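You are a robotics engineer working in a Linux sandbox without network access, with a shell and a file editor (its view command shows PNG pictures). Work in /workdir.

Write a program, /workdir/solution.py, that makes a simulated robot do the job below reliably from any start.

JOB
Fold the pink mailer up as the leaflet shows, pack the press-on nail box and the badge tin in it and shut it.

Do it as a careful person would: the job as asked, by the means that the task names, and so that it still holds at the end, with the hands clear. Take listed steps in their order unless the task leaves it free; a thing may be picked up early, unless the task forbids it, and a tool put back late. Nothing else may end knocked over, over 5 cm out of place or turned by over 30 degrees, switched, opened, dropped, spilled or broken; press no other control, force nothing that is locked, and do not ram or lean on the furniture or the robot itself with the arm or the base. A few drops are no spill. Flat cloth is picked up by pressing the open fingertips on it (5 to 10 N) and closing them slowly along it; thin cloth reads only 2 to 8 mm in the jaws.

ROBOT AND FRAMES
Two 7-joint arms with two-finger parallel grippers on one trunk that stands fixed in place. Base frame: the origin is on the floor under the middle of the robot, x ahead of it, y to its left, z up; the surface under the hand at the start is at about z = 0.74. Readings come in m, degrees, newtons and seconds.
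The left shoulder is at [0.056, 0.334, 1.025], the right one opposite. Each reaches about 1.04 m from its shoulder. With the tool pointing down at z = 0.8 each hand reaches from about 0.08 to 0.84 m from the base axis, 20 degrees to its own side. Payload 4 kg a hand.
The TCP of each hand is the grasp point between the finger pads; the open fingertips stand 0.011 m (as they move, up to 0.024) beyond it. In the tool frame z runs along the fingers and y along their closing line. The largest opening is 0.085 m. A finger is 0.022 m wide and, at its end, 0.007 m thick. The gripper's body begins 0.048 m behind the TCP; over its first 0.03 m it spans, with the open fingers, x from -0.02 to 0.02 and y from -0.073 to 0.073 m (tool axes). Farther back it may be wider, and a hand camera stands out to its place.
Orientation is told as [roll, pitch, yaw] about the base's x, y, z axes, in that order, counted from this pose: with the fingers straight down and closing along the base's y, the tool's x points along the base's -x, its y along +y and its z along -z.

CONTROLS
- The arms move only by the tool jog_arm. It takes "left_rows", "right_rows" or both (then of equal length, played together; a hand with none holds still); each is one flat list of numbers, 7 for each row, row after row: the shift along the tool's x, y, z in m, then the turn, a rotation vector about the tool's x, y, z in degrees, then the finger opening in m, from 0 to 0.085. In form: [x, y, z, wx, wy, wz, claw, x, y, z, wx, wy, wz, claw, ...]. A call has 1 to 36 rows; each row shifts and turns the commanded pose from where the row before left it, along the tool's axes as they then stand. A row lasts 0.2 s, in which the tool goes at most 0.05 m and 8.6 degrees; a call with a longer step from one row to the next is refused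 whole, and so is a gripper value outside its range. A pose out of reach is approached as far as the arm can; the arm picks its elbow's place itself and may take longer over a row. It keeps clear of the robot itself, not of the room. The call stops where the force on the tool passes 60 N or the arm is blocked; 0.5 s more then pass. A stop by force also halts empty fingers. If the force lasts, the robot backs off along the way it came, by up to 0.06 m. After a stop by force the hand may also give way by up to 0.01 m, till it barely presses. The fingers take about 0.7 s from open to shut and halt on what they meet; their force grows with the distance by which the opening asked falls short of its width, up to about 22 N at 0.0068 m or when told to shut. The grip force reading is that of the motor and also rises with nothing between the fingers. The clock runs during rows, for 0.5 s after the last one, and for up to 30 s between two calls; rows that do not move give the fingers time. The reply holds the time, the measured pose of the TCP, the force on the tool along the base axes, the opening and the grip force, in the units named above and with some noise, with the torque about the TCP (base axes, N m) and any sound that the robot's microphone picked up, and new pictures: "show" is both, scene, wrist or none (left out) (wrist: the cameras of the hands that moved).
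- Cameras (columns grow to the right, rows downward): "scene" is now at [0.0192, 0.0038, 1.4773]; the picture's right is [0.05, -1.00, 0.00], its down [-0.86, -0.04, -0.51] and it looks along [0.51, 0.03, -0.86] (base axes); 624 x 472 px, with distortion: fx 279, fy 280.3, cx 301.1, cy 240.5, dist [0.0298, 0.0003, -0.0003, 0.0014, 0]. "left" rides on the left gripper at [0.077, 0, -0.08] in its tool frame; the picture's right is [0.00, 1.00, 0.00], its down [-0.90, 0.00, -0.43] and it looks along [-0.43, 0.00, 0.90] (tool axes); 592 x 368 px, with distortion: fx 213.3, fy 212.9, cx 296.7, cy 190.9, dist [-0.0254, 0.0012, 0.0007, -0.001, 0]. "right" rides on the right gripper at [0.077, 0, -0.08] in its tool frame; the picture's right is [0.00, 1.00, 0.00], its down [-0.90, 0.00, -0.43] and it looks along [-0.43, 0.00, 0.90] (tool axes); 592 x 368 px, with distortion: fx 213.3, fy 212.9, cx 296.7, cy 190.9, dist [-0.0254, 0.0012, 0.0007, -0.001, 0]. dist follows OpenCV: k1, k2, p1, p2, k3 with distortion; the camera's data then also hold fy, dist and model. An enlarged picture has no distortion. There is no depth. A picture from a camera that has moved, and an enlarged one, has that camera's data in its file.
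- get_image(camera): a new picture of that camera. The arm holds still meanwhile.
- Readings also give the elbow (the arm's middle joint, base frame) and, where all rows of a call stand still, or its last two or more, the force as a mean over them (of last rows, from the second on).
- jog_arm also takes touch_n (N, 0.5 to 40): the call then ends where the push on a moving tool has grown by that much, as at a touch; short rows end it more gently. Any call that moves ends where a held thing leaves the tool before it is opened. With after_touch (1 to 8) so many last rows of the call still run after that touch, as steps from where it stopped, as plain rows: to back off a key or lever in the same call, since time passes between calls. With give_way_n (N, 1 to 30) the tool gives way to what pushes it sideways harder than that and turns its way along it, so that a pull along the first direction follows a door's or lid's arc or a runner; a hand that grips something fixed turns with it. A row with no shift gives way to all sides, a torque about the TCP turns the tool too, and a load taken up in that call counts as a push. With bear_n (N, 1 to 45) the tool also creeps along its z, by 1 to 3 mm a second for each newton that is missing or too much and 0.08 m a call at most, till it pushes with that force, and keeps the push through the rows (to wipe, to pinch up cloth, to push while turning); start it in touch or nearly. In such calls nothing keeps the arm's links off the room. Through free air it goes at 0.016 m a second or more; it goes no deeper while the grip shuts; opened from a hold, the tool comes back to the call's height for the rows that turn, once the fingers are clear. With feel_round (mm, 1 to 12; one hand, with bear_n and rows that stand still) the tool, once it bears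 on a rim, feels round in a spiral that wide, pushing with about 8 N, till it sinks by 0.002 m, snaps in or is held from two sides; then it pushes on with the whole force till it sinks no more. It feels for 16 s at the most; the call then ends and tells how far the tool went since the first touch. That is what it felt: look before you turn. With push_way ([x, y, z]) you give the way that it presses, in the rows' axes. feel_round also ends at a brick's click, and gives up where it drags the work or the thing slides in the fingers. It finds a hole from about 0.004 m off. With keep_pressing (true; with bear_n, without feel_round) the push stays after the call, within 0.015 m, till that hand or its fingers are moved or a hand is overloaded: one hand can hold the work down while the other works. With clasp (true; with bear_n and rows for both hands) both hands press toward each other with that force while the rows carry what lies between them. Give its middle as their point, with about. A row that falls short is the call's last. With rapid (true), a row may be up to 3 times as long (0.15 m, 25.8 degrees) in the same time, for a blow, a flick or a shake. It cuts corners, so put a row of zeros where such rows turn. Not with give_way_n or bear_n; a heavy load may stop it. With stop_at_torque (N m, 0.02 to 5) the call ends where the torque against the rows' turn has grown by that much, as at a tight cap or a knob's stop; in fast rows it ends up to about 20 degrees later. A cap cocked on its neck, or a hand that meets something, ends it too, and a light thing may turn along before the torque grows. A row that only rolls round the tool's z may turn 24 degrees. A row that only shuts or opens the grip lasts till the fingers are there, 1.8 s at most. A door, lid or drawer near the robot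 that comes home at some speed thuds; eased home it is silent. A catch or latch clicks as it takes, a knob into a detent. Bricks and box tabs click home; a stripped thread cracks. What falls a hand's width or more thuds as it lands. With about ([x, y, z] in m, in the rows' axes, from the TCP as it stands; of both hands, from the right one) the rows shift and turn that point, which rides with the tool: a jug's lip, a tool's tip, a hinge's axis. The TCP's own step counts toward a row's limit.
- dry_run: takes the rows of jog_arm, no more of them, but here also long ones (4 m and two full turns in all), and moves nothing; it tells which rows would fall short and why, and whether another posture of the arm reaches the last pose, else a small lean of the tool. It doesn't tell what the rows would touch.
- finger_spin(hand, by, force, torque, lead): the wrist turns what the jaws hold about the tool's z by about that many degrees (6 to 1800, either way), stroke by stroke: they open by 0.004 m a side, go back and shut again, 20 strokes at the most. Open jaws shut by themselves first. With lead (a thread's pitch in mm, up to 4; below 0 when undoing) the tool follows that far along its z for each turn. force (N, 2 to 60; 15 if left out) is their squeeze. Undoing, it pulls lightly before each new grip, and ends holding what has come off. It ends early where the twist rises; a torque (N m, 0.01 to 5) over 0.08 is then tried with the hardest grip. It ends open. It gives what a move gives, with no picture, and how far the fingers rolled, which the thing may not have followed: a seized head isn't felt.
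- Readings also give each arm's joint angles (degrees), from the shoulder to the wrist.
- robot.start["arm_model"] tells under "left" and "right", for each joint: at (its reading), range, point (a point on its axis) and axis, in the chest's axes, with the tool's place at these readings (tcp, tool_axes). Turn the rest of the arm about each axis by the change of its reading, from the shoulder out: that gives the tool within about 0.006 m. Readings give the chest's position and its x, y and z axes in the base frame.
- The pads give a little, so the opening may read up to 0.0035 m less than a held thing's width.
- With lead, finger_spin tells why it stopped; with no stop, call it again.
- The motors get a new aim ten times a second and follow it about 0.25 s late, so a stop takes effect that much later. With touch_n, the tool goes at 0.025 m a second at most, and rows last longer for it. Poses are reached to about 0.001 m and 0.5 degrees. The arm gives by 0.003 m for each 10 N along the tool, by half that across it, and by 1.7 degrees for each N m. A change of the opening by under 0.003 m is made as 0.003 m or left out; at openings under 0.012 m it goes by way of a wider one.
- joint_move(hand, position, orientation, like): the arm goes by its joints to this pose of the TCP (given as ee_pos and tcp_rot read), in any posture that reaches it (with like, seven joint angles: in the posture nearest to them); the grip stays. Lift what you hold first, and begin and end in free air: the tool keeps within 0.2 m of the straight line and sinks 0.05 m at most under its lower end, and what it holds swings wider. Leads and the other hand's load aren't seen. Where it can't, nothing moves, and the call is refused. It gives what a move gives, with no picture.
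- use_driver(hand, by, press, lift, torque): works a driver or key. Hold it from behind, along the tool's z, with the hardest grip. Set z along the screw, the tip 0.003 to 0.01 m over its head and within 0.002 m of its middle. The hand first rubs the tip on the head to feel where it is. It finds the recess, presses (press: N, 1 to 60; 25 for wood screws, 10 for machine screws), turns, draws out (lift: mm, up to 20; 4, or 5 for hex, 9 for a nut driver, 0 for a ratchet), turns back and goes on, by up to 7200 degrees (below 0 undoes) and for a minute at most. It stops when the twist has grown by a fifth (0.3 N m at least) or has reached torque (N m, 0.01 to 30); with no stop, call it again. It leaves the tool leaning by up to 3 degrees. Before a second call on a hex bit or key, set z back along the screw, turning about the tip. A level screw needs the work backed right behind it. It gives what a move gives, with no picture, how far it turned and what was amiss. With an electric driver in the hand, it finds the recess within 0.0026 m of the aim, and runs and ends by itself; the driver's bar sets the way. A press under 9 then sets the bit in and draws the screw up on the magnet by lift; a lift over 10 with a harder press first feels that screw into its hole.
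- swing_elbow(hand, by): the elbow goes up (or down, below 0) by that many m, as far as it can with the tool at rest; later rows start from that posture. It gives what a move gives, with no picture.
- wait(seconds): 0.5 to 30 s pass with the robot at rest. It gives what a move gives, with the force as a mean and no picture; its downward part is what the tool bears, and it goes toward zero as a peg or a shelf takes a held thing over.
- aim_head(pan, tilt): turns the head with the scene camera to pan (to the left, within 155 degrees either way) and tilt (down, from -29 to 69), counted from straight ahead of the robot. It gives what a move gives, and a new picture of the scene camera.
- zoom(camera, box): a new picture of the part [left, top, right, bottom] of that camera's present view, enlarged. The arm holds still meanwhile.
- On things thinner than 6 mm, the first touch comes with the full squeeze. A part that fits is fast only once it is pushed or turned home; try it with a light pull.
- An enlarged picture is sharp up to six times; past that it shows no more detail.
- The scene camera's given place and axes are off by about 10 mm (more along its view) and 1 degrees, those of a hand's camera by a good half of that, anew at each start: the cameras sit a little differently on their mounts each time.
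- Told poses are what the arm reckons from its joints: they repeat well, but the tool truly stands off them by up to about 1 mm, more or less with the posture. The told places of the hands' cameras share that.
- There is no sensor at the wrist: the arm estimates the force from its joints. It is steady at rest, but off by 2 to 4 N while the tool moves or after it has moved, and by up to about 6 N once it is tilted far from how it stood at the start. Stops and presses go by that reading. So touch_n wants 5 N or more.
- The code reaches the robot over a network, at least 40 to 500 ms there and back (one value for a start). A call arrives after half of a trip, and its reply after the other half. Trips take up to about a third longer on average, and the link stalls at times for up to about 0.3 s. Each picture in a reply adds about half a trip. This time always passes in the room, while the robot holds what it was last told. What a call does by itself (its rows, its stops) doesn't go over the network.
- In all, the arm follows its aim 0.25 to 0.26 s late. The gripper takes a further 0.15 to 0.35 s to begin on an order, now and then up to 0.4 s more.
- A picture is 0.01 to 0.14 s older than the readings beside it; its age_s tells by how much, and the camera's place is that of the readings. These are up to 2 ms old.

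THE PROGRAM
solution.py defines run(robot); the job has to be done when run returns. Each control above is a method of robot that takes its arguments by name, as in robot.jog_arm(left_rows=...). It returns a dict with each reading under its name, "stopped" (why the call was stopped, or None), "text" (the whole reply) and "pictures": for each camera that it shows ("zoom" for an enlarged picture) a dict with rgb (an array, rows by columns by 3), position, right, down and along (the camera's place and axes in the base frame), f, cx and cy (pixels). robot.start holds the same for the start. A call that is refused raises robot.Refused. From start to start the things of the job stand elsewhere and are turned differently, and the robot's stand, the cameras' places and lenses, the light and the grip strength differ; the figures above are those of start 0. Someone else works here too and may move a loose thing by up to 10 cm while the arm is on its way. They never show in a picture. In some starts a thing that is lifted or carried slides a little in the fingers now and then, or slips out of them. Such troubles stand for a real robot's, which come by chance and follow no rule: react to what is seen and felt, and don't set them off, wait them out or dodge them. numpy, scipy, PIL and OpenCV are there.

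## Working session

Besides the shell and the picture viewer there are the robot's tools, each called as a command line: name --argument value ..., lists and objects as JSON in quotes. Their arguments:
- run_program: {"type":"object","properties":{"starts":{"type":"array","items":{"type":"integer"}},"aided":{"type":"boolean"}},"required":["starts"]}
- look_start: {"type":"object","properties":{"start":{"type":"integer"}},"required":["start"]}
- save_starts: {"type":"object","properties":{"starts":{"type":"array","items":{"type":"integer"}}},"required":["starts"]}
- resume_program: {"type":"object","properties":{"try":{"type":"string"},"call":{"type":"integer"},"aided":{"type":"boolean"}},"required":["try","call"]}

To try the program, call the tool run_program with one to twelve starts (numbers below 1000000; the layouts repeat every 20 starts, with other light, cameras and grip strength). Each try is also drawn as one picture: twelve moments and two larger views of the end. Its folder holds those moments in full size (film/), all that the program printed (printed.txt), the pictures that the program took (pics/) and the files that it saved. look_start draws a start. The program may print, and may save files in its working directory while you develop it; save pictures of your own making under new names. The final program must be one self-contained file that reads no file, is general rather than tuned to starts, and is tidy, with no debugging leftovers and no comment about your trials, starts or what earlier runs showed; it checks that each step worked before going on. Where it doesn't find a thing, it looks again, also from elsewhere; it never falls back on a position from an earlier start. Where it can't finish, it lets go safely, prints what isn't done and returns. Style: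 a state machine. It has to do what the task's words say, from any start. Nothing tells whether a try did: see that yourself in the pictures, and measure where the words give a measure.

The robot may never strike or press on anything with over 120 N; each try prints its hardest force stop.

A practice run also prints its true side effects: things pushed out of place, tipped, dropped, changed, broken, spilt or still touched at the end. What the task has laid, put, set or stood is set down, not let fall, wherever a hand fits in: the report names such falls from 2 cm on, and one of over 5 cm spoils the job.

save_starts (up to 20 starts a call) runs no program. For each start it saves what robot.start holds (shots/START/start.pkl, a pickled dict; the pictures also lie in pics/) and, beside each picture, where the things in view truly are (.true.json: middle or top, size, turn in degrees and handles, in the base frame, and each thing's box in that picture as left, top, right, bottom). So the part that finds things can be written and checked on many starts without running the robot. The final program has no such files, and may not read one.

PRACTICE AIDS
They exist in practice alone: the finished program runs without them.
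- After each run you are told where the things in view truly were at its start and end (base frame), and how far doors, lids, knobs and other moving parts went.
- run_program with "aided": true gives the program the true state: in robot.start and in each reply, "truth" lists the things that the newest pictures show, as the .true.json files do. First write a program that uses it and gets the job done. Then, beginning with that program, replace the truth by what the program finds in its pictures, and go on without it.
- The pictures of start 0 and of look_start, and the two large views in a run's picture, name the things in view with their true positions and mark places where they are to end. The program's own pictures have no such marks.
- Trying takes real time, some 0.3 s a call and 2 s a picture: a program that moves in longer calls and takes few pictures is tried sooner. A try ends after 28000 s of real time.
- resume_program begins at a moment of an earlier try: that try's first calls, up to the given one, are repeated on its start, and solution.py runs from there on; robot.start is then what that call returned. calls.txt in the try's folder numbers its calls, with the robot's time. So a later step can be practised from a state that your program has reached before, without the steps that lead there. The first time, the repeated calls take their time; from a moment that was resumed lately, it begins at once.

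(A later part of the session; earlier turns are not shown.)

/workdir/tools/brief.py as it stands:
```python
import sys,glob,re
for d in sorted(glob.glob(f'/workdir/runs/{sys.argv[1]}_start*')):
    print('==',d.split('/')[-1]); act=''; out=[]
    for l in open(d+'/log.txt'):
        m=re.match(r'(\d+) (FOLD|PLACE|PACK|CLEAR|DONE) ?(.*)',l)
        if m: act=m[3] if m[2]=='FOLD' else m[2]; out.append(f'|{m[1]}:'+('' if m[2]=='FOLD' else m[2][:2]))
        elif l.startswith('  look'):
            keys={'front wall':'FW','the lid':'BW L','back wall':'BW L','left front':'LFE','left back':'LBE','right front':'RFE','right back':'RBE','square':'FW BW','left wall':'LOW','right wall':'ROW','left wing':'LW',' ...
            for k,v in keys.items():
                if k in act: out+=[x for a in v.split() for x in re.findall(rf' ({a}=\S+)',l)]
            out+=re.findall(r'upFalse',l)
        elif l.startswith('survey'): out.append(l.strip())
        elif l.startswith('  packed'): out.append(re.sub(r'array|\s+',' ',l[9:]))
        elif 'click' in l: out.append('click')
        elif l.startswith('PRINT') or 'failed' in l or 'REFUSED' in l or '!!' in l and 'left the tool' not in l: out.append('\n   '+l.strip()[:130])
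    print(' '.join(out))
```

run_program --starts '[34,7,3,10,11,12]' --aided true

```text
start 34: the program ran to its end; ended at 1359 s after 583 calls; force stops 0; side effects: none; picture: runs/044_start34/film.png
truly, at the start (base frame, m): pink mailer middle [0.415, -0.12, 0.741], turned -78.0 degrees; press-on nail box middle [0.555, 0.221, 0.749], turned 160.0 degrees; pink mailer inside top [0.419, -0.119, 0.743], turned -78.0 degrees; badge tin middle [0.519, -0.399, 0.749], turned -130.0 degrees; pink mailer right inner wall middle [0.454, -0.303, 0.741], turned to -0.0 degrees (shut 90.0, open 0.0); pink mailer right wall top middle [0.447, -0.272, 0.741], turned to -0.0 degrees (shut 90.0, open 0.0); pink mailer right outer wall middle [0.441, -0.24, 0.741], turned to -0.0 degrees (shut 90.0, open 0.0); pink mailer right back ear middle [0.516, -0.214, 0.741], turned to 0.0 degrees (shut 90.0, open 0.0); pink mailer right front ear middle [0.361, -0.246, 0.741], turned to -0.0 degrees (shut 90.0, open 0.0); pink mailer left back ear middle [0.47, 0.006, 0.741], turned to 0.0 degrees (shut 90.0, open 0.0); pink mailer left inner wall middle [0.377, 0.062, 0.741], turned to -0.0 degrees (shut 90.0, open 0.0); pink mailer left wall top middle [0.384, 0.031, 0.741], turned to -0.0 degrees (shut 90.0, open 0.0); pink mailer left outer wall middle [0.39, 0.0, 0.741], turned to -0.0 degrees (shut 90.0, open 0.0); pink mailer left lid wing middle [0.551, 0.013, 0.741], turned to 0.0 degrees (shut 90.0, open 0.0); pink mailer right lid wing middle [0.593, -0.188, 0.741], turned to 0.0 degrees (shut 90.0, open 0.0); pink mailer left front ear middle [0.315, -0.026, 0.741], turned to -0.0 degrees (shut 90.0, open 0.0)
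truly, at the end (base frame, m): pink mailer left wall top middle [0.425, 0.093, 0.8], turned to 80.8 degrees (shut 90.0, open 0.0); pink mailer right wall top middle [0.416, -0.087, 0.8], turned to 80.1 degrees (shut 90.0, open 0.0); pink mailer left outer wall middle [0.425, 0.096, 0.771], turned to 89.6 degrees (shut 90.0, open 0.0); pink mailer left inner wall middle [0.424, 0.089, 0.772], turned to 98.4 degrees (shut 90.0, open 0.0); pink mailer right outer wall middle [0.416, -0.09, 0.771], turned to 89.6 degrees (shut 90.0, open 0.0); pink mailer left lid wing middle [0.425, 0.082, 0.776], turned to 98.4 degrees (shut 90.0, open 0.0); pink mailer right inner wall middle [0.416, -0.083, 0.772], turned to 99.1 degrees (shut 90.0, open 0.0)
truly, parts that move: pink mailer right inner wall turns from 90 (shut) to 0 (open) degrees: -0 at the start, -0 to 109.7 on the way, 99.1 at the end; pink mailer right wall top turns from 90 (shut) to 0 (open) degrees: -0 at the start, -0.2 to 99 on the way, 80.1 at the end; pink mailer right outer wall turns from 90 (shut) to 0 (open) degrees: -0 at the start, -0 to 90.5 on the way, 89.6 at the end; pink mailer right back ear turns from 90 (shut) to 0 (open) degrees: 0 at the start, -25.9 to 152.2 on the way, 89.5 at the end; pink mailer right front ear turns from 90 (shut) to 0 (open) degrees: -0 at the start, -30.5 to 155.3 on the way, 89.4 at the end; pink mailer left back ear turns from 90 (shut) to 0 (open) degrees: 0 at the start, -25.9 to 156.9 on the way, 89.5 at the end; pink mailer left inner wall turns from 90 (shut) to 0 (open) degrees: -0 at the start, -0 to 108.7 on the way, 98.4 at the end; pink mailer left wall top turns from 90 (shut) to 0 (open) degrees: -0 at the start, -0.5 to 98.3 on the way, 80.8 at the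 end
The mailer is folded, packed and shut.

start 7: the program ran to its end; ended at 733 s after 369 calls; force stops 0; side effects: none; picture: runs/044_start7/film.png
truly, at the start (base frame, m): pink mailer middle [0.473, 0.16, 0.741], turned -94.0 degrees; press-on nail box middle [0.531, 0.457, 0.749], turned -81.0 degrees; pink mailer inside top [0.477, 0.159, 0.743], turned -94.0 degrees; badge tin middle [0.572, -0.171, 0.749], turned -69.0 degrees; pink mailer right inner wall middle [0.46, -0.026, 0.741], turned to -0.0 degrees (shut 90.0, open 0.0); pink mailer right front ear middle [0.386, 0.054, 0.741], turned to -0.0 degrees (shut 90.0, open 0.0); pink mailer left inner wall middle [0.487, 0.346, 0.741], turned to -0.0 degrees (shut 90.0, open 0.0); pink mailer right wall top middle [0.462, 0.005, 0.741], turned to -0.0 degrees (shut 90.0, open 0.0); pink mailer left front ear middle [0.403, 0.278, 0.741], turned to -0.0 degrees (shut 90.0, open 0.0); pink mailer left wall top middle [0.485, 0.314, 0.741], turned to -0.0 degrees (shut 90.0, open 0.0); pink mailer left outer wall middle [0.483, 0.282, 0.741], turned to -0.0 degrees (shut 90.0, open 0.0); pink mailer right outer wall middle [0.464, 0.038, 0.741], turned to -0.0 degrees (shut 90.0, open 0.0); pink mailer left back ear middle [0.561, 0.266, 0.741], turned to 0.0 degrees (shut 90.0, open 0.0); pink mailer right back ear middle [0.544, 0.042, 0.741], turned to 0.0 degrees (shut 90.0, open 0.0); pink mailer front wall middle [0.393, 0.166, 0.741], turned to 0.0 degrees (shut 90.0, open 0.0); pink mailer back wall middle [0.554, 0.154, 0.741], turned to -0.0 degrees (shut 90.0, open 0.0)
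truly, at the end (base frame, m): pink mailer middle [0.424, -0.002, 0.741], turned -89.0 degrees; press-on nail box middle [0.428, 0.035, 0.752], turned -180.0 degrees; pink mailer right wall top middle [0.425, -0.092, 0.8], turned to 81.0 degrees (shut 90.0, open 0.0); pink mailer left wall top middle [0.424, 0.088, 0.8], turned to 80.2 degrees (shut 90.0, open 0.0); pink mailer right outer wall middle [0.425, -0.096, 0.771], turned to 89.6 degrees (shut 90.0, open 0.0); pink mailer right front ear middle [0.396, -0.092, 0.769], turned to 89.4 degrees (shut 90.0, open 0.0); pink mailer left outer wall middle [0.424, 0.091, 0.771], turned to 89.6 degrees (shut 90.0, open 0.0); pink mailer left front ear middle [0.394, 0.088, 0.769], turned to 89.4 degrees (shut 90.0, open 0.0); pink mailer right inner wall middle [0.425, -0.088, 0.772], turned to 98.2 degrees (shut 90.0, open 0.0); pink mailer left inner wall middle [0.424, 0.084, 0.772], turned to 99.0 degrees (shut 90.0, open 0.0); pink mailer right lid wing middle [0.426, -0.082, 0.776], turned to 96.7 degrees (shut 90.0, open 0.0); pink mailer left lid wing middle [0.425, 0.078, 0.776], turned to 96.1 degrees (shut 90.0, open 0.0)
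truly, parts that move: pink mailer right inner wall turns from 90 (shut) to 0 (open) degrees: -0 at the start, -0 to 109.5 on the way, 98.2 at the end; pink mailer right front ear turns from 90 (shut) to 0 (open) degrees: -0 at the start, -27.9 to 152.7 on the way, 89.4 at the end; pink mailer left inner wall turns from 90 (shut) to 0 (open) degrees: -0 at the start, -0 to 109.5 on the way, 99 at the end; pink mailer right wall top turns from 90 (shut) to 0 (open) degrees: -0 at the start, -0.4 to 99.2 on the way, 81 at the end; pink mailer left front ear turns from 90 (shut) to 0 (open) degrees: -0 at the start, -27.9 to 153 on the way, 89.4 at the end; pink mailer left wall top turns from 90 (shut) to 0 (open) degrees: -0 at the start, -0.1 to 95.8 on the way, 80.2 at the end; pink mailer left outer wall turns from 90 (shut) to 0 (open) degrees: -0 at the start, -0 to 90.5 on the way, 89.6 at the end; pink mailer right outer wall turns from 90 (shut) to 0 (open) degrees: -0 at the start, -0 to 90.6 on the way, 89.6 at the end
The mailer is folded, packed and shut.

start 3: the program ran to its end; ended at 1011 s after 455 calls; force stops 0; side effects: none; picture: runs/044_start3/film.png
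truly, at the start (base frame, m): pink mailer middle [0.544, 0.036, 0.741], turned 106.0 degrees; press-on nail box middle [0.493, 0.433, 0.749], turned -27.0 degrees; pink mailer inside top [0.54, 0.035, 0.743], turned 106.0 degrees; badge tin middle [0.504, -0.224, 0.749], turned -86.0 degrees; pink mailer right inner wall middle [0.491, 0.215, 0.741], turned to -0.0 degrees (shut 90.0, open 0.0); pink mailer right wall top middle [0.5, 0.185, 0.741], turned to -0.0 degrees (shut 90.0, open 0.0); pink mailer left back ear middle [0.5, -0.094, 0.741], turned to 0.0 degrees (shut 90.0, open 0.0); pink mailer left wall top middle [0.588, -0.112, 0.741], turned to -0.0 degrees (shut 90.0, open 0.0); pink mailer left outer wall middle [0.578, -0.081, 0.741], turned to -0.0 degrees (shut 90.0, open 0.0); pink mailer left inner wall middle [0.596, -0.142, 0.741], turned to -0.0 degrees (shut 90.0, open 0.0); pink mailer right outer wall middle [0.509, 0.154, 0.741], turned to -0.0 degrees (shut 90.0, open 0.0); pink mailer left lid wing middle [0.42, -0.108, 0.741], turned to 0.0 degrees (shut 90.0, open 0.0); pink mailer right front ear middle [0.588, 0.167, 0.741], turned to -0.0 degrees (shut 90.0, open 0.0); pink mailer right back ear middle [0.436, 0.122, 0.741], turned to 0.0 degrees (shut 90.0, open 0.0); pink mailer left front ear middle [0.651, -0.049, 0.741], turned to -0.0 degrees (shut 90.0, open 0.0); pink mailer back wall middle [0.466, 0.014, 0.741], turned to -0.0 degrees (shut 90.0, open 0.0)
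truly, at the end (base frame, m): pink mailer middle [0.425, 0.0, 0.741], turned -90.0 degrees; press-on nail box middle [0.429, 0.037, 0.752], turned 179.0 degrees; pink mailer inside top [0.429, 0.0, 0.743], turned -90.0 degrees; badge tin middle [0.43, -0.039, 0.752], turned -36.0 degrees; pink mailer right wall top middle [0.424, -0.091, 0.8], turned to 81.0 degrees (shut 90.0, open 0.0); pink mailer left wall top middle [0.425, 0.09, 0.8], turned to 81.9 degrees (shut 90.0, open 0.0); pink mailer right outer wall middle [0.424, -0.094, 0.771], turned to 89.6 degrees (shut 90.0, open 0.0); pink mailer right front ear middle [0.395, -0.09, 0.769], turned to 89.4 degrees (shut 90.0, open 0.0); pink mailer left outer wall middle [0.426, 0.093, 0.771], turned to 89.6 degrees (shut 90.0, open 0.0); pink mailer left front ear middle [0.396, 0.09, 0.769], turned to 89.4 degrees (shut 90.0, open 0.0); pink mailer right inner wall middle [0.424, -0.087, 0.772], turned to 98.2 degrees (shut 90.0, open 0.0); pink mailer left inner wall middle [0.425, 0.086, 0.772], turned to 97.3 degrees (shut 90.0, open 0.0); pink mailer right back ear middle [0.452, -0.091, 0.769], turned to 89.5 degrees (shut 90.0, open 0.0); pink mailer right lid wing middle [0.425, -0.08, 0.776], turned to 96.5 degrees (shut 90.0, open 0.0); pink mailer left lid wing middle [0.426, 0.079, 0.776], turned to 96.6 degrees (shut 90.0, open 0.0)
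truly, parts that move: pink mailer right inner wall turns from 90 (shut) to 0 (open) degrees: -0 at the start, -0 to 109.2 on the way, 98.2 at the end; pink mailer right wall top turns from 90 (shut) to 0 (open) degrees: -0 at the start, -0.2 to 99.2 on the way, 81 at the end; pink mailer left back ear turns from 90 (shut) to 0 (open) degrees: 0 at the start, -25.7 to 156.2 on the way, 89.5 at the end; pink mailer left wall top turns from 90 (shut) to 0 (open) degrees: -0 at the start, -0.2 to 97.8 on the way, 81.9 at the end; pink mailer left outer wall turns from 90 (shut) to 0 (open) degrees: -0 at the start, -0 to 90.5 on the way, 89.6 at the end; pink mailer left inner wall turns from 90 (shut) to 0 (open) degrees: -0 at the start, -0 to 109.3 on the way, 97.3 at the end; pink mailer right outer wall turns from 90 (shut) to 0 (open) degrees: -0 at the start, -0 to 90.6 on the way, 89.6 at the end; pink mailer left lid wing turns from 90 (shut) to 0 (open) degrees: 0 at the start, -1.1 to 167 on the way, 96.6 at the end
PACK: the badge tin was not gripped
The mailer is folded, packed and shut.

start 10: the program ran to its end; ended at 843 s after 408 calls; force stops 1, the hardest at 60 N; side effects: none; picture: runs/044_start10/film.png
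truly, at the start (base frame, m): pink mailer middle [0.43, 0.021, 0.741], turned -99.0 degrees; press-on nail box middle [0.508, 0.314, 0.749], turned -87.0 degrees; pink mailer inside top [0.434, 0.02, 0.743], turned -99.0 degrees; badge tin middle [0.512, -0.272, 0.749], turned -86.0 degrees; pink mailer left inner wall middle [0.46, 0.205, 0.741], turned to -0.0 degrees (shut 90.0, open 0.0); pink mailer left wall top middle [0.455, 0.174, 0.741], turned to -0.0 degrees (shut 90.0, open 0.0); pink mailer left outer wall middle [0.449, 0.142, 0.741], turned to -0.0 degrees (shut 90.0, open 0.0); pink mailer left back ear middle [0.526, 0.119, 0.741], turned to 0.0 degrees (shut 90.0, open 0.0); pink mailer left front ear middle [0.37, 0.144, 0.741], turned to -0.0 degrees (shut 90.0, open 0.0); pink mailer left lid wing middle [0.604, 0.097, 0.741], turned to 0.0 degrees (shut 90.0, open 0.0); pink mailer right inner wall middle [0.4, -0.163, 0.741], turned to -0.0 degrees (shut 90.0, open 0.0); pink mailer right back ear middle [0.49, -0.103, 0.741], turned to 0.0 degrees (shut 90.0, open 0.0); pink mailer right wall top middle [0.405, -0.132, 0.741], turned to -0.0 degrees (shut 90.0, open 0.0); pink mailer right lid wing middle [0.571, -0.107, 0.741], turned to 0.0 degrees (shut 90.0, open 0.0); pink mailer right outer wall middle [0.41, -0.1, 0.741], turned to -0.0 degrees (shut 90.0, open 0.0); pink mailer back wall middle [0.51, 0.008, 0.741], turned to -0.0 degrees (shut 90.0, open 0.0)
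truly, at the end (base frame, m): pink mailer middle [0.424, 0.001, 0.741], turned -91.0 degrees; press-on nail box middle [0.429, 0.039, 0.752], turned 179.0 degrees; pink mailer left wall top middle [0.425, 0.091, 0.8], turned to 80.7 degrees (shut 90.0, open 0.0); pink mailer right wall top middle [0.423, -0.09, 0.8], turned to 81.3 degrees (shut 90.0, open 0.0); pink mailer left outer wall middle [0.425, 0.094, 0.771], turned to 89.6 degrees (shut 90.0, open 0.0); pink mailer left front ear middle [0.396, 0.091, 0.769], turned to 89.4 degrees (shut 90.0, open 0.0); pink mailer right outer wall middle [0.423, -0.093, 0.771], turned to 89.6 degrees (shut 90.0, open 0.0); pink mailer right front ear middle [0.394, -0.089, 0.769], turned to 89.4 degrees (shut 90.0, open 0.0); pink mailer left inner wall middle [0.425, 0.087, 0.772], turned to 98.5 degrees (shut 90.0, open 0.0); pink mailer right inner wall middle [0.423, -0.086, 0.772], turned to 97.9 degrees (shut 90.0, open 0.0); pink mailer left lid wing middle [0.426, 0.08, 0.776], turned to 96.8 degrees (shut 90.0, open 0.0); pink mailer right lid wing middle [0.424, -0.079, 0.776], turned to 96.6 degrees (shut 90.0, open 0.0)
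truly, parts that move: pink mailer left inner wall turns from 90 (shut) to 0 (open) degrees: -0 at the start, -0 to 109.1 on the way, 98.5 at the end; pink mailer left wall top turns from 90 (shut) to 0 (open) degrees: -0 at the start, -0.5 to 95.7 on the way, 80.7 at the end; pink mailer left outer wall turns from 90 (shut) to 0 (open) degrees: -0 at the start, -0 to 90.5 on the way, 89.6 at the end; pink mailer left back ear turns from 90 (shut) to 0 (open) degrees: 0 at the start, -23.6 to 155.4 on the way, 89.5 at the end; pink mailer left front ear turns from 90 (shut) to 0 (open) degrees: -0 at the start, -29.4 to 154.6 on the way, 89.4 at the end; pink mailer left lid wing turns from 90 (shut) to 0 (open) degrees: 0 at the start, -0.4 to 165 on the way, 96.8 at the end; pink mailer right inner wall turns from 90 (shut) to 0 (open) degrees: -0 at the start, -0 to 109.3 on the way, 97.9 at the end; pink mailer right back ear turns from 90 (shut) to 0 (open) degrees: 0 at the start, -23.6 to 155.1 on the way, 89.5 at the end
FOLD: stopped in row 13 (right hand): the force on the tool passed its limit at 60 N (the readings are from after the stop); the commanded pose is now the measured one
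The mailer is folded, packed and shut.

start 11: the program ran to its end; ended at 839 s after 411 calls; force stops 0; side effects: none; picture: runs/044_start11/film.png
truly, at the start (base frame, m): pink mailer middle [0.535, -0.09, 0.741], turned -128.0 degrees; press-on nail box middle [0.615, 0.33, 0.749], turned 71.0 degrees; pink mailer inside top [0.538, -0.092, 0.743], turned -128.0 degrees; badge tin middle [0.622, -0.37, 0.749], turned -95.0 degrees; pink mailer right back ear middle [0.528, -0.227, 0.741], turned to 0.0 degrees (shut 90.0, open 0.0); pink mailer right wall top middle [0.44, -0.212, 0.741], turned to -0.0 degrees (shut 90.0, open 0.0); pink mailer right outer wall middle [0.46, -0.186, 0.741], turned to -0.0 degrees (shut 90.0, open 0.0); pink mailer right inner wall middle [0.421, -0.237, 0.741], turned to -0.0 degrees (shut 90.0, open 0.0); pink mailer left front ear middle [0.541, 0.048, 0.741], turned to -0.0 degrees (shut 90.0, open 0.0); pink mailer right lid wing middle [0.598, -0.269, 0.741], turned to 0.0 degrees (shut 90.0, open 0.0); pink mailer right front ear middle [0.403, -0.13, 0.741], turned to -0.0 degrees (shut 90.0, open 0.0); pink mailer left inner wall middle [0.649, 0.058, 0.741], turned to -0.0 degrees (shut 90.0, open 0.0); pink mailer left wall top middle [0.629, 0.033, 0.741], turned to -0.0 degrees (shut 90.0, open 0.0); pink mailer left outer wall middle [0.61, 0.007, 0.741], turned to -0.0 degrees (shut 90.0, open 0.0); pink mailer back wall middle [0.598, -0.139, 0.741], turned to -0.0 degrees (shut 90.0, open 0.0); pink mailer lid middle [0.661, -0.187, 0.741], turned to -0.0 degrees (shut 90.0, open 0.0)
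truly, at the end (base frame, m): pink mailer middle [0.468, 0.0, 0.741], turned -86.0 degrees; press-on nail box middle [0.47, 0.037, 0.752], turned 4.0 degrees; pink mailer inside top [0.472, 0.0, 0.743], turned -86.0 degrees; pink mailer left wall top middle [0.462, 0.09, 0.8], turned to 81.1 degrees (shut 90.0, open 0.0); pink mailer right wall top middle [0.475, -0.09, 0.8], turned to 80.3 degrees (shut 90.0, open 0.0); pink mailer right front ear middle [0.445, -0.092, 0.769], turned to 89.4 degrees (shut 90.0, open 0.0); pink mailer left outer wall middle [0.462, 0.093, 0.771], turned to 89.6 degrees (shut 90.0, open 0.0); pink mailer left front ear middle [0.433, 0.088, 0.769], turned to 89.4 degrees (shut 90.0, open 0.0); pink mailer right outer wall middle [0.475, -0.093, 0.771], turned to 89.6 degrees (shut 90.0, open 0.0); pink mailer left inner wall middle [0.462, 0.086, 0.772], turned to 98.1 degrees (shut 90.0, open 0.0); pink mailer right inner wall middle [0.475, -0.086, 0.772], turned to 98.8 degrees (shut 90.0, open 0.0); pink mailer left lid wing middle [0.464, 0.08, 0.776], turned to 96.5 degrees (shut 90.0, open 0.0); pink mailer right lid wing middle [0.475, -0.079, 0.776], turned to 96.2 degrees (shut 90.0, open 0.0); pink mailer right back ear middle [0.503, -0.088, 0.769], turned to 89.5 degrees (shut 90.0, open 0.0)
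truly, parts that move: pink mailer right back ear turns from 90 (shut) to 0 (open) degrees: 0 at the start, -26.2 to 152.7 on the way, 89.5 at the end; pink mailer right wall top turns from 90 (shut) to 0 (open) degrees: -0 at the start, -0.5 to 99.1 on the way, 80.3 at the end; pink mailer right outer wall turns from 90 (shut) to 0 (open) degrees: -0 at the start, -0 to 90.5 on the way, 89.6 at the end; pink mailer right inner wall turns from 90 (shut) to 0 (open) degrees: -0 at the start, -0 to 109.7 on the way, 98.8 at the end; pink mailer left front ear turns from 90 (shut) to 0 (open) degrees: -0 at the start, -27.4 to 157 on the way, 89.4 at the end; pink mailer right lid wing turns from 90 (shut) to 0 (open) degrees: 0 at the start, 0 to 164.7 on the way, 96.2 at the end; pink mailer right front ear turns from 90 (shut) to 0 (open) degrees: -0 at the start, -27.4 to 152.5 on the way, 89.4 at the end; pink mailer left inner wall turns from 90 (shut) to 0 (open) degrees: -0 at the start, -0 to 109.9 on the way, 98.1 at the end
PACK: stopped in row 1 (right hand): the held thing left the tool; the commanded pose is now the measured one
The mailer is folded, packed and shut.

start 12: the program ran to its end; ended at 909 s after 437 calls; force stops 0; side effects: none; picture: runs/044_start12/film.png
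truly, at the start (base frame, m): pink mailer middle [0.61, 0.084, 0.741], turned 106.0 degrees; press-on nail box middle [0.558, 0.399, 0.749], turned 49.0 degrees; pink mailer inside top [0.607, 0.083, 0.743], turned 106.0 degrees; badge tin middle [0.585, -0.276, 0.749], turned -113.0 degrees; pink mailer left lid wing middle [0.485, -0.059, 0.741], turned to 0.0 degrees (shut 90.0, open 0.0); pink mailer right inner wall middle [0.559, 0.263, 0.741], turned to -0.0 degrees (shut 90.0, open 0.0); pink mailer right wall top middle [0.568, 0.233, 0.741], turned to -0.0 degrees (shut 90.0, open 0.0); pink mailer right back ear middle [0.504, 0.171, 0.741], turned to 0.0 degrees (shut 90.0, open 0.0); pink mailer right outer wall middle [0.577, 0.202, 0.741], turned to -0.0 degrees (shut 90.0, open 0.0); pink mailer left back ear middle [0.565, -0.046, 0.741], turned to 0.0 degrees (shut 90.0, open 0.0); pink mailer right lid wing middle [0.429, 0.139, 0.741], turned to 0.0 degrees (shut 90.0, open 0.0); pink mailer tuck flap middle [0.385, 0.02, 0.741], turned to -0.0 degrees (shut 90.0, open 0.0); pink mailer lid middle [0.457, 0.04, 0.741], turned to -0.0 degrees (shut 90.0, open 0.0); pink mailer right front ear middle [0.656, 0.214, 0.741], turned to -0.0 degrees (shut 90.0, open 0.0); pink mailer left inner wall middle [0.661, -0.095, 0.741], turned to -0.0 degrees (shut 90.0, open 0.0); pink mailer back wall middle [0.533, 0.062, 0.741], turned to -0.0 degrees (shut 90.0, open 0.0)
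truly, at the end (base frame, m): pink mailer middle [0.43, 0.002, 0.741], turned -88.0 degrees; press-on nail box middle [0.433, 0.04, 0.752], turned 2.0 degrees; pink mailer left wall top middle [0.427, 0.093, 0.8], turned to 81.0 degrees (shut 90.0, open 0.0); pink mailer right wall top middle [0.432, -0.088, 0.8], turned to 81.2 degrees (shut 90.0, open 0.0); pink mailer left outer wall middle [0.427, 0.096, 0.771], turned to 89.6 degrees (shut 90.0, open 0.0); pink mailer left front ear middle [0.398, 0.092, 0.769], turned to 89.4 degrees (shut 90.0, open 0.0); pink mailer left inner wall middle [0.427, 0.089, 0.772], turned to 98.2 degrees (shut 90.0, open 0.0); pink mailer right outer wall middle [0.432, -0.091, 0.771], turned to 89.6 degrees (shut 90.0, open 0.0); pink mailer right front ear middle [0.403, -0.088, 0.769], turned to 89.4 degrees (shut 90.0, open 0.0); pink mailer left lid wing middle [0.429, 0.081, 0.776], turned to 98.5 degrees (shut 90.0, open 0.0); pink mailer right inner wall middle [0.432, -0.084, 0.772], turned to 98.0 degrees (shut 90.0, open 0.0); pink mailer right lid wing middle [0.433, -0.076, 0.776], turned to 98.7 degrees (shut 90.0, open 0.0)
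truly, parts that move: pink mailer left lid wing turns from 90 (shut) to 0 (open) degrees: 0 at the start, -0.4 to 167.5 on the way, 98.5 at the end; pink mailer right inner wall turns from 90 (shut) to 0 (open) degrees: -0 at the start, -0 to 109.2 on the way, 98 at the end; pink mailer right wall top turns from 90 (shut) to 0 (open) degrees: -0 at the start, -0.4 to 99 on the way, 81.2 at the end; pink mailer right back ear turns from 90 (shut) to 0 (open) degrees: 0 at the start, -23 to 155.2 on the way, 89.5 at the end; pink mailer right outer wall turns from 90 (shut) to 0 (open) degrees: -0 at the start, -0.1 to 90.5 on the way, 89.6 at the end; pink mailer left back ear turns from 90 (shut) to 0 (open) degrees: 0 at the start, -23 to 157.1 on the way, 89.5 at the end; pink mailer right lid wing turns from 90 (shut) to 0 (open) degrees: 0 at the start, -1 to 168.1 on the way, 98.7 at the end; pink mailer tuck flap turns from 90 (shut) to 0 (open) degrees: -0 at the start, -0 to 116.4 on the way, 88.1 at the end
The mailer is folded, packed and shut.
```

```bash
cd /workdir && ls && python tools/brief.py 044 | head -150
```

```text
bak
dev
pics
runs
shots
sim
solution.py
src
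start0
tools
== 044_start10
survey 52.2 [430.1  22.3 -99.7] [265. 727.] True |28:CL |39:CL |50:PL |60: FW=86 |79:PL |88: BW=72 L=3 |109: BW=85 L=2 |124:PL |133: LFE=90/89 |147: LBE=91/91 |161: RFE=91/90 |176: RBE=91/90 |191: FW=86 BW=85 |207: LOW=48/48 |227: 
   !! 241 506.3 jog_arm stopped in row 13 (right hand): the force on the tool passed its limit at 60 N (the readings are from after t 
   PRINT 241 FOLD: stopped in row 13 (right hand): the force on the tool passed its limit at 60 N (the readings are from after the st ROW=35/35 |254: ROW=49/49 |269: click LOW=90/90 |291: click ROW=90/90 |308: LW=98/97 |322: RW=98/97 |336:PA nail box [-35.3 2.6] [ ([-35.7, 3.6, 12. ])]  nail box [-36.2 2.8] [ ([-35.7, 3.6, 12. ])]  |354:PA badge tin [34.6 7.7] [ ([36.3, 8.2, 12. ])]  badge tin [34.6 7.7] [ ([36.3, 8.2, 12. ])]  nail box [-38.6 2.7] [ ([-37.7, 3.5, 12. ])]  |372: L=2 TF=55 badge tin [34.7 7.2] [ ([36.8, 7.3, 12. ])]  nail box [-38.2 2. ] [ ([-37.1, 2.9, 12. ])]  |388: BW=92 L=86 |408:DO 
   PRINT 408 The mailer is folded, packed and shut.
== 044_start11
survey 52.7 [ 534.7  -90.2 -127. ] [370. 820.] True |28:PL |38:PL |49:PL |59: FW=84 |78:PL |87: BW=72 L=3/1 |109: BW=86 L=2/1 |125:PL |134: LFE=93/92 |149: LBE=89/88 |163: RFE=91/89 |178: RBE=89/88 |192: FW=85 BW=86 |208: LOW=49/48 |228: ROW=48/48 |248: click LOW=90/90 |270: click ROW=91/90 |287: LW=98/97 |301: RW=98/96 |315:PA nail box [-31.8 2.3] [ ([-37.2, 5.3, 12. ])]  nail box [-31.8 2.3] [ ([-37.2, 5.3, 12. ])]  |333:PA 
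   PRINT 341 PACK: stopped in row 1 (right hand): the held thing left the tool; the commanded pose is now the measured one nail box [-31.8 2.3] [ ([-37.2, 5.3, 12. ])]  badge tin None [ ([371.5, 137.1, 9. ])]  |357:PA badge tin [37.6 4. ] [ ([35.8, 4.4, 12. ])]  nail box [-35.5 2.5] [ ([-38.2, 5.3, 12. ])]  badge tin [37.6 4. ] [ ([35.8, 4.4, 12. ])]  |375: L=3 TF=55 nail box [-35.6 1.9] [ ([-38. , 5.1, 12. ])]  badge tin [37.5 3.9] [ ([36. , 4.2, 12. ])]  |391: BW=92 L=85 |411:DO 
   PRINT 411 The mailer is folded, packed and shut.
== 044_start12
survey 53.7 [610.   84.4 106.7] [322. 757.] True |28:CL |39:PL |49:PL |60:PL |70:PL |81:PL |91:PL |103:PL |113: FW=85 |134:PL |143: BW=72 L=3 |164: BW=85 L=2 |179:PL |188: LFE=91/90 |202: LBE=91/91 |216: RFE=90/88 |231: RBE=91/90 |246: FW=86 BW=84 |262: LOW=49/49 |282: ROW=48/48 |302: click LOW=90/90 |320: click ROW=90/90 |337: LW=98/99 |351: RW=98/99 |365:PA nail box [-33.9 2. ] [ ([-36. , 3.3, 12. ])]  nail box [-33.2 2.1] [ ([-36. , 3.3, 12. ])]  |383:PA badge tin [36.6 7.9] [ ([35.1, 6.1, 12. ])]  nail box [-36.1 1.9] [ ([-39. , 3.4, 12. ])]  badge tin [36.6 7.9] [ ([35.1, 6.1, 12. ])]  |401: L=3 TF=55 nail box [-36.2 1.4] [ ([-38.9, 2.5, 12. ])]  badge tin [37. 7.3] [ ([35.3, 5.7, 12. ])]  |417: BW=92 L=84 |437:DO 
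   PRINT 437 The mailer is folded, packed and shut.
== 044_start3
survey 59.4 [544.3  36.  106.2] [265. 721.] True |28:CL |39:PL |49:PL |61:PL |73:PL |85:PL |97:PL |107: FW=85 |126:PL |135: BW=73 L=3 |156: BW=86 L=2 |171:PL |180: LFE=90/90 |194: LBE=91/91 |208: RFE=90/89 |223: RBE=90/89 |238: FW=85 BW=86 |254: LOW=49/49 |274: ROW=48/49 |294: click LOW=90/90 |316: click ROW=90/90 |333: LW=98/98 |347: RW=98/97 |361:PA nail box [-36. 2.8] [ ([-38.1, 3.5, 12. ])]  nail box [-35.9 2.8] [ ([-38.1, 3.5, 12. ])]  |379:PA 
   PRINT 386 PACK: the badge tin was not gripped nail box [-35.9 2.8] [ ([-38. , 3.5, 12. ])]  badge tin None [ ([266.7, 48.5, 9. ])]  |401:PA badge tin [37. 7.2] [ ([37., 7., 12.])]  nail box [-36.4 2.6] [ ([-38. , 3.5, 12. ])]  badge tin [37. 7.2] [ ([37., 7., 12.])]  |419: L=1 TF=57 nail box [-36.8 2.1] [ ([-38.3, 2.3, 12. ])]  badge tin [36.7 6.3] [ ([36.7, 5.7, 12. ])]  |435: BW=92 L=85 |455:DO 
   PRINT 455 The mailer is folded, packed and shut.
== 044_start34
survey 92.4 [ 415.3 -119.4  -79.2] [271. 730.] False |45:CL |67:PL |86: FW=87 |114:PL |132: BW=73 L=4 |161: BW=86 L=3 |185:PL |203: LFE=88/90 |225: LBE=89/91 |247: RFE=91/91 |269: RBE=87/88 |292: FW=87 BW=86 |316: LOW=48/49 |344: ROW=49/49 |372: click LOW=89/90 |398: click ROW=90/90 |423: LW=99/98 |445: RW=95/96 |467:PA nail box [-34.9 5.1] [ ([-37.1, 4.9, 12. ])]  nail box [-35.5 5.1] [ ([-37.1, 4.9, 12. ])]  |503:PA badge tin [37.4 7.9] [ ([36.1, 5.8, 12. ])]  badge tin [37.6 7.9] [ ([36.1, 5.8, 12. ])]  nail box [-35.8 5.5] [ ([-37.9, 4.8, 12. ])]  |535: L=1 TF=58 badge tin [36.6 6. ] [ ([36.5, 4.6, 12. ])]  nail box [-35.1 5.6] [ ([-38.6, 4. , 12. ])]  |561: BW=93 L=86 |583:DO 
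   PRINT 583 The mailer is folded, packed and shut.
== 044_start7
survey 53.3 [473.1 159.4 -94.2] [319. 763.] True |28:CL |39:PL |49: FW=85 |68:PL |77: BW=71 L=3 |98: BW=85 L=2 |112:PL |121: LFE=89/88 |136: LBE=90/89 |151: RFE=90/88 |165: RBE=90/89 |179: FW=85 BW=85 |195: LOW=48/48 |215: ROW=48/48 |235: click LOW=90/90 |252: click ROW=90/90 |269: LW=98/96 |283: RW=98/97 |297:PA nail box [-36.3 2.7] [ ([-36.4, 3.7, 12. ])]  nail box [-35.9 2.4] [ ([-36.4, 3.7, 12. ])]  |315:PA badge tin [36. 6.3] [ ([36.6, 6.1, 12. ])]  badge tin [36. 6.3] [ ([36.6, 6.1, 12. ])]  nail box [-37.4 2.6] [ ([-37.4, 3.5, 12. ])]  |333: L=3 TF=54 badge tin [36.6 5.9] [ ([36.3, 6. , 12. ])]  nail box [-37.2 1.9] [ ([-37.7, 3.3, 12. ])]  |349: BW=92 L=86 |369:DO 
   PRINT 369 The mailer is folded, packed and shut.
```

```bash
cd /workdir && wc -l src/*.py && cat src/f_job.py
```

```text
   78 src/a_geom.py
  107 src/b_model.py
  184 src/b_vision.py
   85 src/b_vision2.py
  187 src/c_arms.py
  153 src/d_eyes.py
  363 src/e_moves.py
  261 src/f_job.py
 1418 total
# ---------------------------------------------------------------- the leaflet's steps

class Fold(NamedTuple):
    """A motion, the angles at which it should leave creases, the least that will do, and what it then holds fast."""
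    name: str
    motion: Callable
    leaves: dict
    least: dict
    station: str = "middle"
    locks: dict = {}
    leeway: float = 1.5


def leaflet():
    steps = [
        Fold("fold the front wall", Hands.fold_front_wall,
             {"front wall": 85, "left front ear": -14, "right front ear": -14}, {"front wall": 77}, "start"),
        Fold("raise the lid", Hands.raise_lid, {"back wall": 74, "lid": 0}, {"back wall": 66}, "near"),
        Fold("fold the back wall", Hands.fold_back_wall,
             {"back wall": 85, "left back ear": -8, "right back ear": -8}, {"back wall": 79}, "near"),
    ]
    for side, name in SIDE_NAME.items():
        for end in ENDS:
            ear = f"{name} {END_NAME[end]} ear"
            steps.append(Fold(f"fold the {ear}", partial(Hands.fold_ear, side=side, end=end), {ear: 88}, {ear: 75}))
    steps.append(Fold("square the walls", Hands.square_walls,
                      {"front wall": 86, "back wall": 86}, {"front wall": 82, "back wall": 82}))
    for side, name in SIDE_NAME.items():
        wall = f"{name} outer wall"
        steps.append(Fold(f"raise the {name} wall", partial(Hands.raise_side_wall, side=side), {wall: 49}, {wall: 42}))
    for side, name in SIDE_NAME.items():
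        rolled = {f"{name} outer wall": 90, f"{name} wall top": 81, f"{name} inner wall": 98}
        held = dict.fromkeys(("front wall", "back wall", f"{name} front ear", f"{name} back ear"), 89)
        steps.append(Fold(f"roll the {name} wall in", partial(Hands.roll_side_wall, side=side),
                          rolled, {f"{name} outer wall": 84}, locks=rolled | held))
    for side, name in SIDE_NAME.items():
        wing = f"{name} wing"
        steps.append(Fold(f"fold the {wing}", partial(Hands.fold_wing, side=side), {wing: 98}, {wing: 90}))
    return steps + [
        Fold("fold the tuck flap", Hands.fold_tuck_flap, {"tuck flap": 51}, {"tuck flap": 40}),
        Fold("shut the lid", Hands.shut_lid, {"lid": 90, "tuck flap": 88, "back wall": 92}, {"lid": 84}, leeway=0.5),
    ]


STEPS_AFTER_PACKING = 2


# ---------------------------------------------------------------- the state machine

class State(Enum):
    SURVEY = auto()
    CHOOSE = auto()
    CLEAR = auto()
    PLACE = auto()
    FOLD = auto()
    CHECK = auto()
    PACK = auto()
    NUDGE = auto()
    RECOVER = auto()
    DONE = auto()
    GIVE_UP = auto()


TRIES = 5
MOST_STATES = 220
WORK_HALF_WIDTH = 262
DRAG_YIELD = 0.75


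class Job:
    """Each state's method does its work, checks the result and gives the next state."""

    def __init__(self, robot):
        self.robot = robot
        self.arms = Arms(robot)
        self.eyes = Eyes(robot, self.arms)
        self.hands = Hands(self.arms, self.eyes)
        self.steps = leaflet()
        self.loose = dict.fromkeys(ITEM_FINDERS)
        self.packed, self.handled, self.hand_for = {}, set(), {}
        self.nudges = 0
        self.failures = Counter()
        self.mailer = self.span = self.failed_in = None

    def run(self):
        handlers = {State.SURVEY: self.survey, State.CHOOSE: self.choose, State.CLEAR: self.clear,
                    State.PLACE: self.place, State.FOLD: self.fold, State.CHECK: self.check,
                    State.PACK: self.pack, State.NUDGE: self.nudge, State.RECOVER: self.recover}
        state = State.SURVEY
        for _ in range(MOST_STATES):
            if state not in handlers:
                break
            try:
                state = handlers[state]()
            except (StepFailed, self.robot.Refused) as trouble:
                print(f"{state.name}: {trouble}")
                self.failures[state] += 1
                self.failed_in = state
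                state = State.RECOVER if self.failures[state] < TRIES else State.GIVE_UP
        if state is State.DONE:
            print("The mailer is folded, packed and shut.")
        else:
            self.give_up()

    def survey(self):
        self.arms.get_ready()
        self.eyes.aim_head()
        blank = self.eyes.calibrate(self.eyes.find_blank())
        self.span = self.eyes.find_span(blank)
        self.mailer = blank
        return State.CHOOSE

    def choose(self):
        if not self.steps:
            return State.DONE
        if self.loose or self.lid_is_up():
            self.find_items()
        if self.items_in_the_way():
            return State.CLEAR
        if not self.at_station():
            return State.PLACE
        if self.items_askew() and self.lid_is_up() and self.nudges < TRIES:
            return State.NUDGE
        return State.PACK if self.loose and len(self.steps) <= STEPS_AFTER_PACKING else State.FOLD

    def clear(self):
        name = self.items_in_the_way()[0]
        distance = WORK_HALF_WIDTH + ITEM_RADIUS[name] + 25
        self.hands.move_aside(self.hand_for[name], name, self.loose[name], self.mailer, distance)
        self.look()
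        return State.CHOOSE

    def place(self):
        before, goal = self.mailer, self.station()
        self.eyes.watch(before)
        if before.folds.get("front wall", 0) > 70:
            self.hands.slide_mailer(before, goal)
        else:
            self.hands.drag_blank(*self.next_drag(goal))
        self.look()
        if np.abs(self.mailer.points() - before.points()).max() < 4:
            raise StepFailed("the mailer did not follow the hands")
        return State.CHOOSE

    def fold(self):
        self.eyes.watch(self.mailer)
        self.arms.work = self.mailer.frame
        self.steps[0].motion(self.hands, self.mailer.folds)
        return State.CHECK

    def check(self):
        self.look(self.steps[0].leaves)
        if flaw := self.flaw():
            raise StepFailed(flaw)
        self.tick_off()
        return State.CHOOSE

    def pack(self):
        name = min(self.loose, key=list(ITEM_FINDERS).index)
        self.handled.add(name)
        self.eyes.watch(self.mailer)
        self.hands.pack(self.hand_for[name], name, self.loose[name], self.mailer)
        self.look()
        if self.eyes.find_packed(name, self.mailer) is None:
            raise StepFailed(f"the {name} is not in the mailer")
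        self.failures.clear()
        return State.CHOOSE

    def nudge(self):
        name = self.items_askew()[0]
        self.nudges += 1
        self.eyes.watch(self.mailer)
        self.arms.work = self.mailer.frame
        self.hands.nudge(self.hand_for[name], self.packed[name])
        self.look()
        return State.CHOOSE

    def recover(self):
        self.arms.back_out()
        if self.mailer is None:
            return State.SURVEY
        self.look(self.steps[0].leaves)
        if self.failed_in is State.FOLD and not self.flaw():
            self.tick_off()
        return State.CHOOSE

    def give_up(self):
        with suppress(StepFailed, self.robot.Refused):
            self.arms.back_out()
            self.arms.go_home()
        undone = [step.name for step in self.steps] + [f"pack the {name}" for name in self.loose]
        print("Not done: " + ", ".join(undone) + ".")

    def look(self, hoped=None):
        self.arms.go_home()
        self.mailer = self.eyes.find_mailer(self.mailer, hoped or {})

    def flaw(self):
        """What is amiss with the present fold; one that was made again and again may fall a little short."""
        step, repeats = self.steps[0], self.failures[State.CHECK]
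        for crease, least in step.least.items():
            if self.mailer.folds[crease] < least - step.leeway * repeats:
                return f"the {crease} stands at only {self.mailer.folds[crease]:.0f} degrees"
        if step.locks and not self.arms.clicks and repeats < 2:
            return "the tab did not click"
        return None

    def tick_off(self):
        self.mailer = self.mailer.folded(self.steps.pop(0).locks)
        self.failures.clear()
        self.arms.clicks = 0

    def find_items(self):
        seen = {name: self.eyes.find_packed(name, self.mailer) for name in self.handled}
        self.packed = {name: place for name, place in seen.items() if place is not None}
        self.loose = self.eyes.find_items(set(ITEM_FINDERS) - set(self.packed), self.mailer, self.span)
        self.hand_for = self.hand_for or dict(zip(sorted(self.loose, key=lambda name: -self.loose[name][1]), SIDES))

    def items_askew(self):
        """Packed items that lie where a flap of the lid, or the other item, has to go."""
        def askew(name, x, y):
            return x > 44 or (y < -1 or x < 28 if name == "nail box" else y < -14)

        return [name for name, place in self.packed.items() if askew(name, self.hand_for[name] * place[0], place[1])]

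    def lid_is_up(self):
        return self.mailer.folds["lid"] < 20

    def items_in_the_way(self):
        return [name for name, place in self.loose.items()
                if self.mailer.rolled_walls() < 2 and abs(place[1]) < WORK_HALF_WIDTH + ITEM_RADIUS[name]]

    def station(self):
        """Where the next step wants the mailer: near enough to reach behind it, and on the table."""
        edge, far = self.span
        near = max(edge + 35, min(370, far - 335))
        return {"start": vec(edge + 150, 0, -90),
                "near": vec(near, 15, np.interp(near, [340, 410], [-84, -66])),
                "middle": vec(max(445, edge + 120), 0, -90)}[self.steps[0].station]

    def at_station(self):
        if self.mailer.folds.get("tuck flap", 0) > 15:
            return True
        slack = {"start": (15, 40, 8), "near": (12, 20, 6), "middle": (30, 25, 9)}[self.steps[0].station]
        return np.all(np.abs(wrap(self.station() - self.mailer.place)) < slack)

    def next_drag(self, goal):
        """The blank's middle, and the hands' next shift and swing; big turns are made well clear of the leaflet."""
        middle = apply(self.mailer.frame, BLANK_MIDDLE)
        swing = wrap(goal[2] - self.mailer.place[2])
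        to_turning_spot = vec(self.span[0] + 145, 0, 0) - middle
        if abs(swing) < 20:
            shift = apply(on_table(*goal), BLANK_MIDDLE) - middle
        else:
            shift, swing = to_turning_spot, swing * (np.linalg.norm(to_turning_spot) < 35)
        shift = unit(shift) * min(np.linalg.norm(shift), 130)
        return middle, shift / DRAG_YIELD, np.clip(swing / DRAG_YIELD, -70, 70)


def run(robot):
    Job(robot).run()
```

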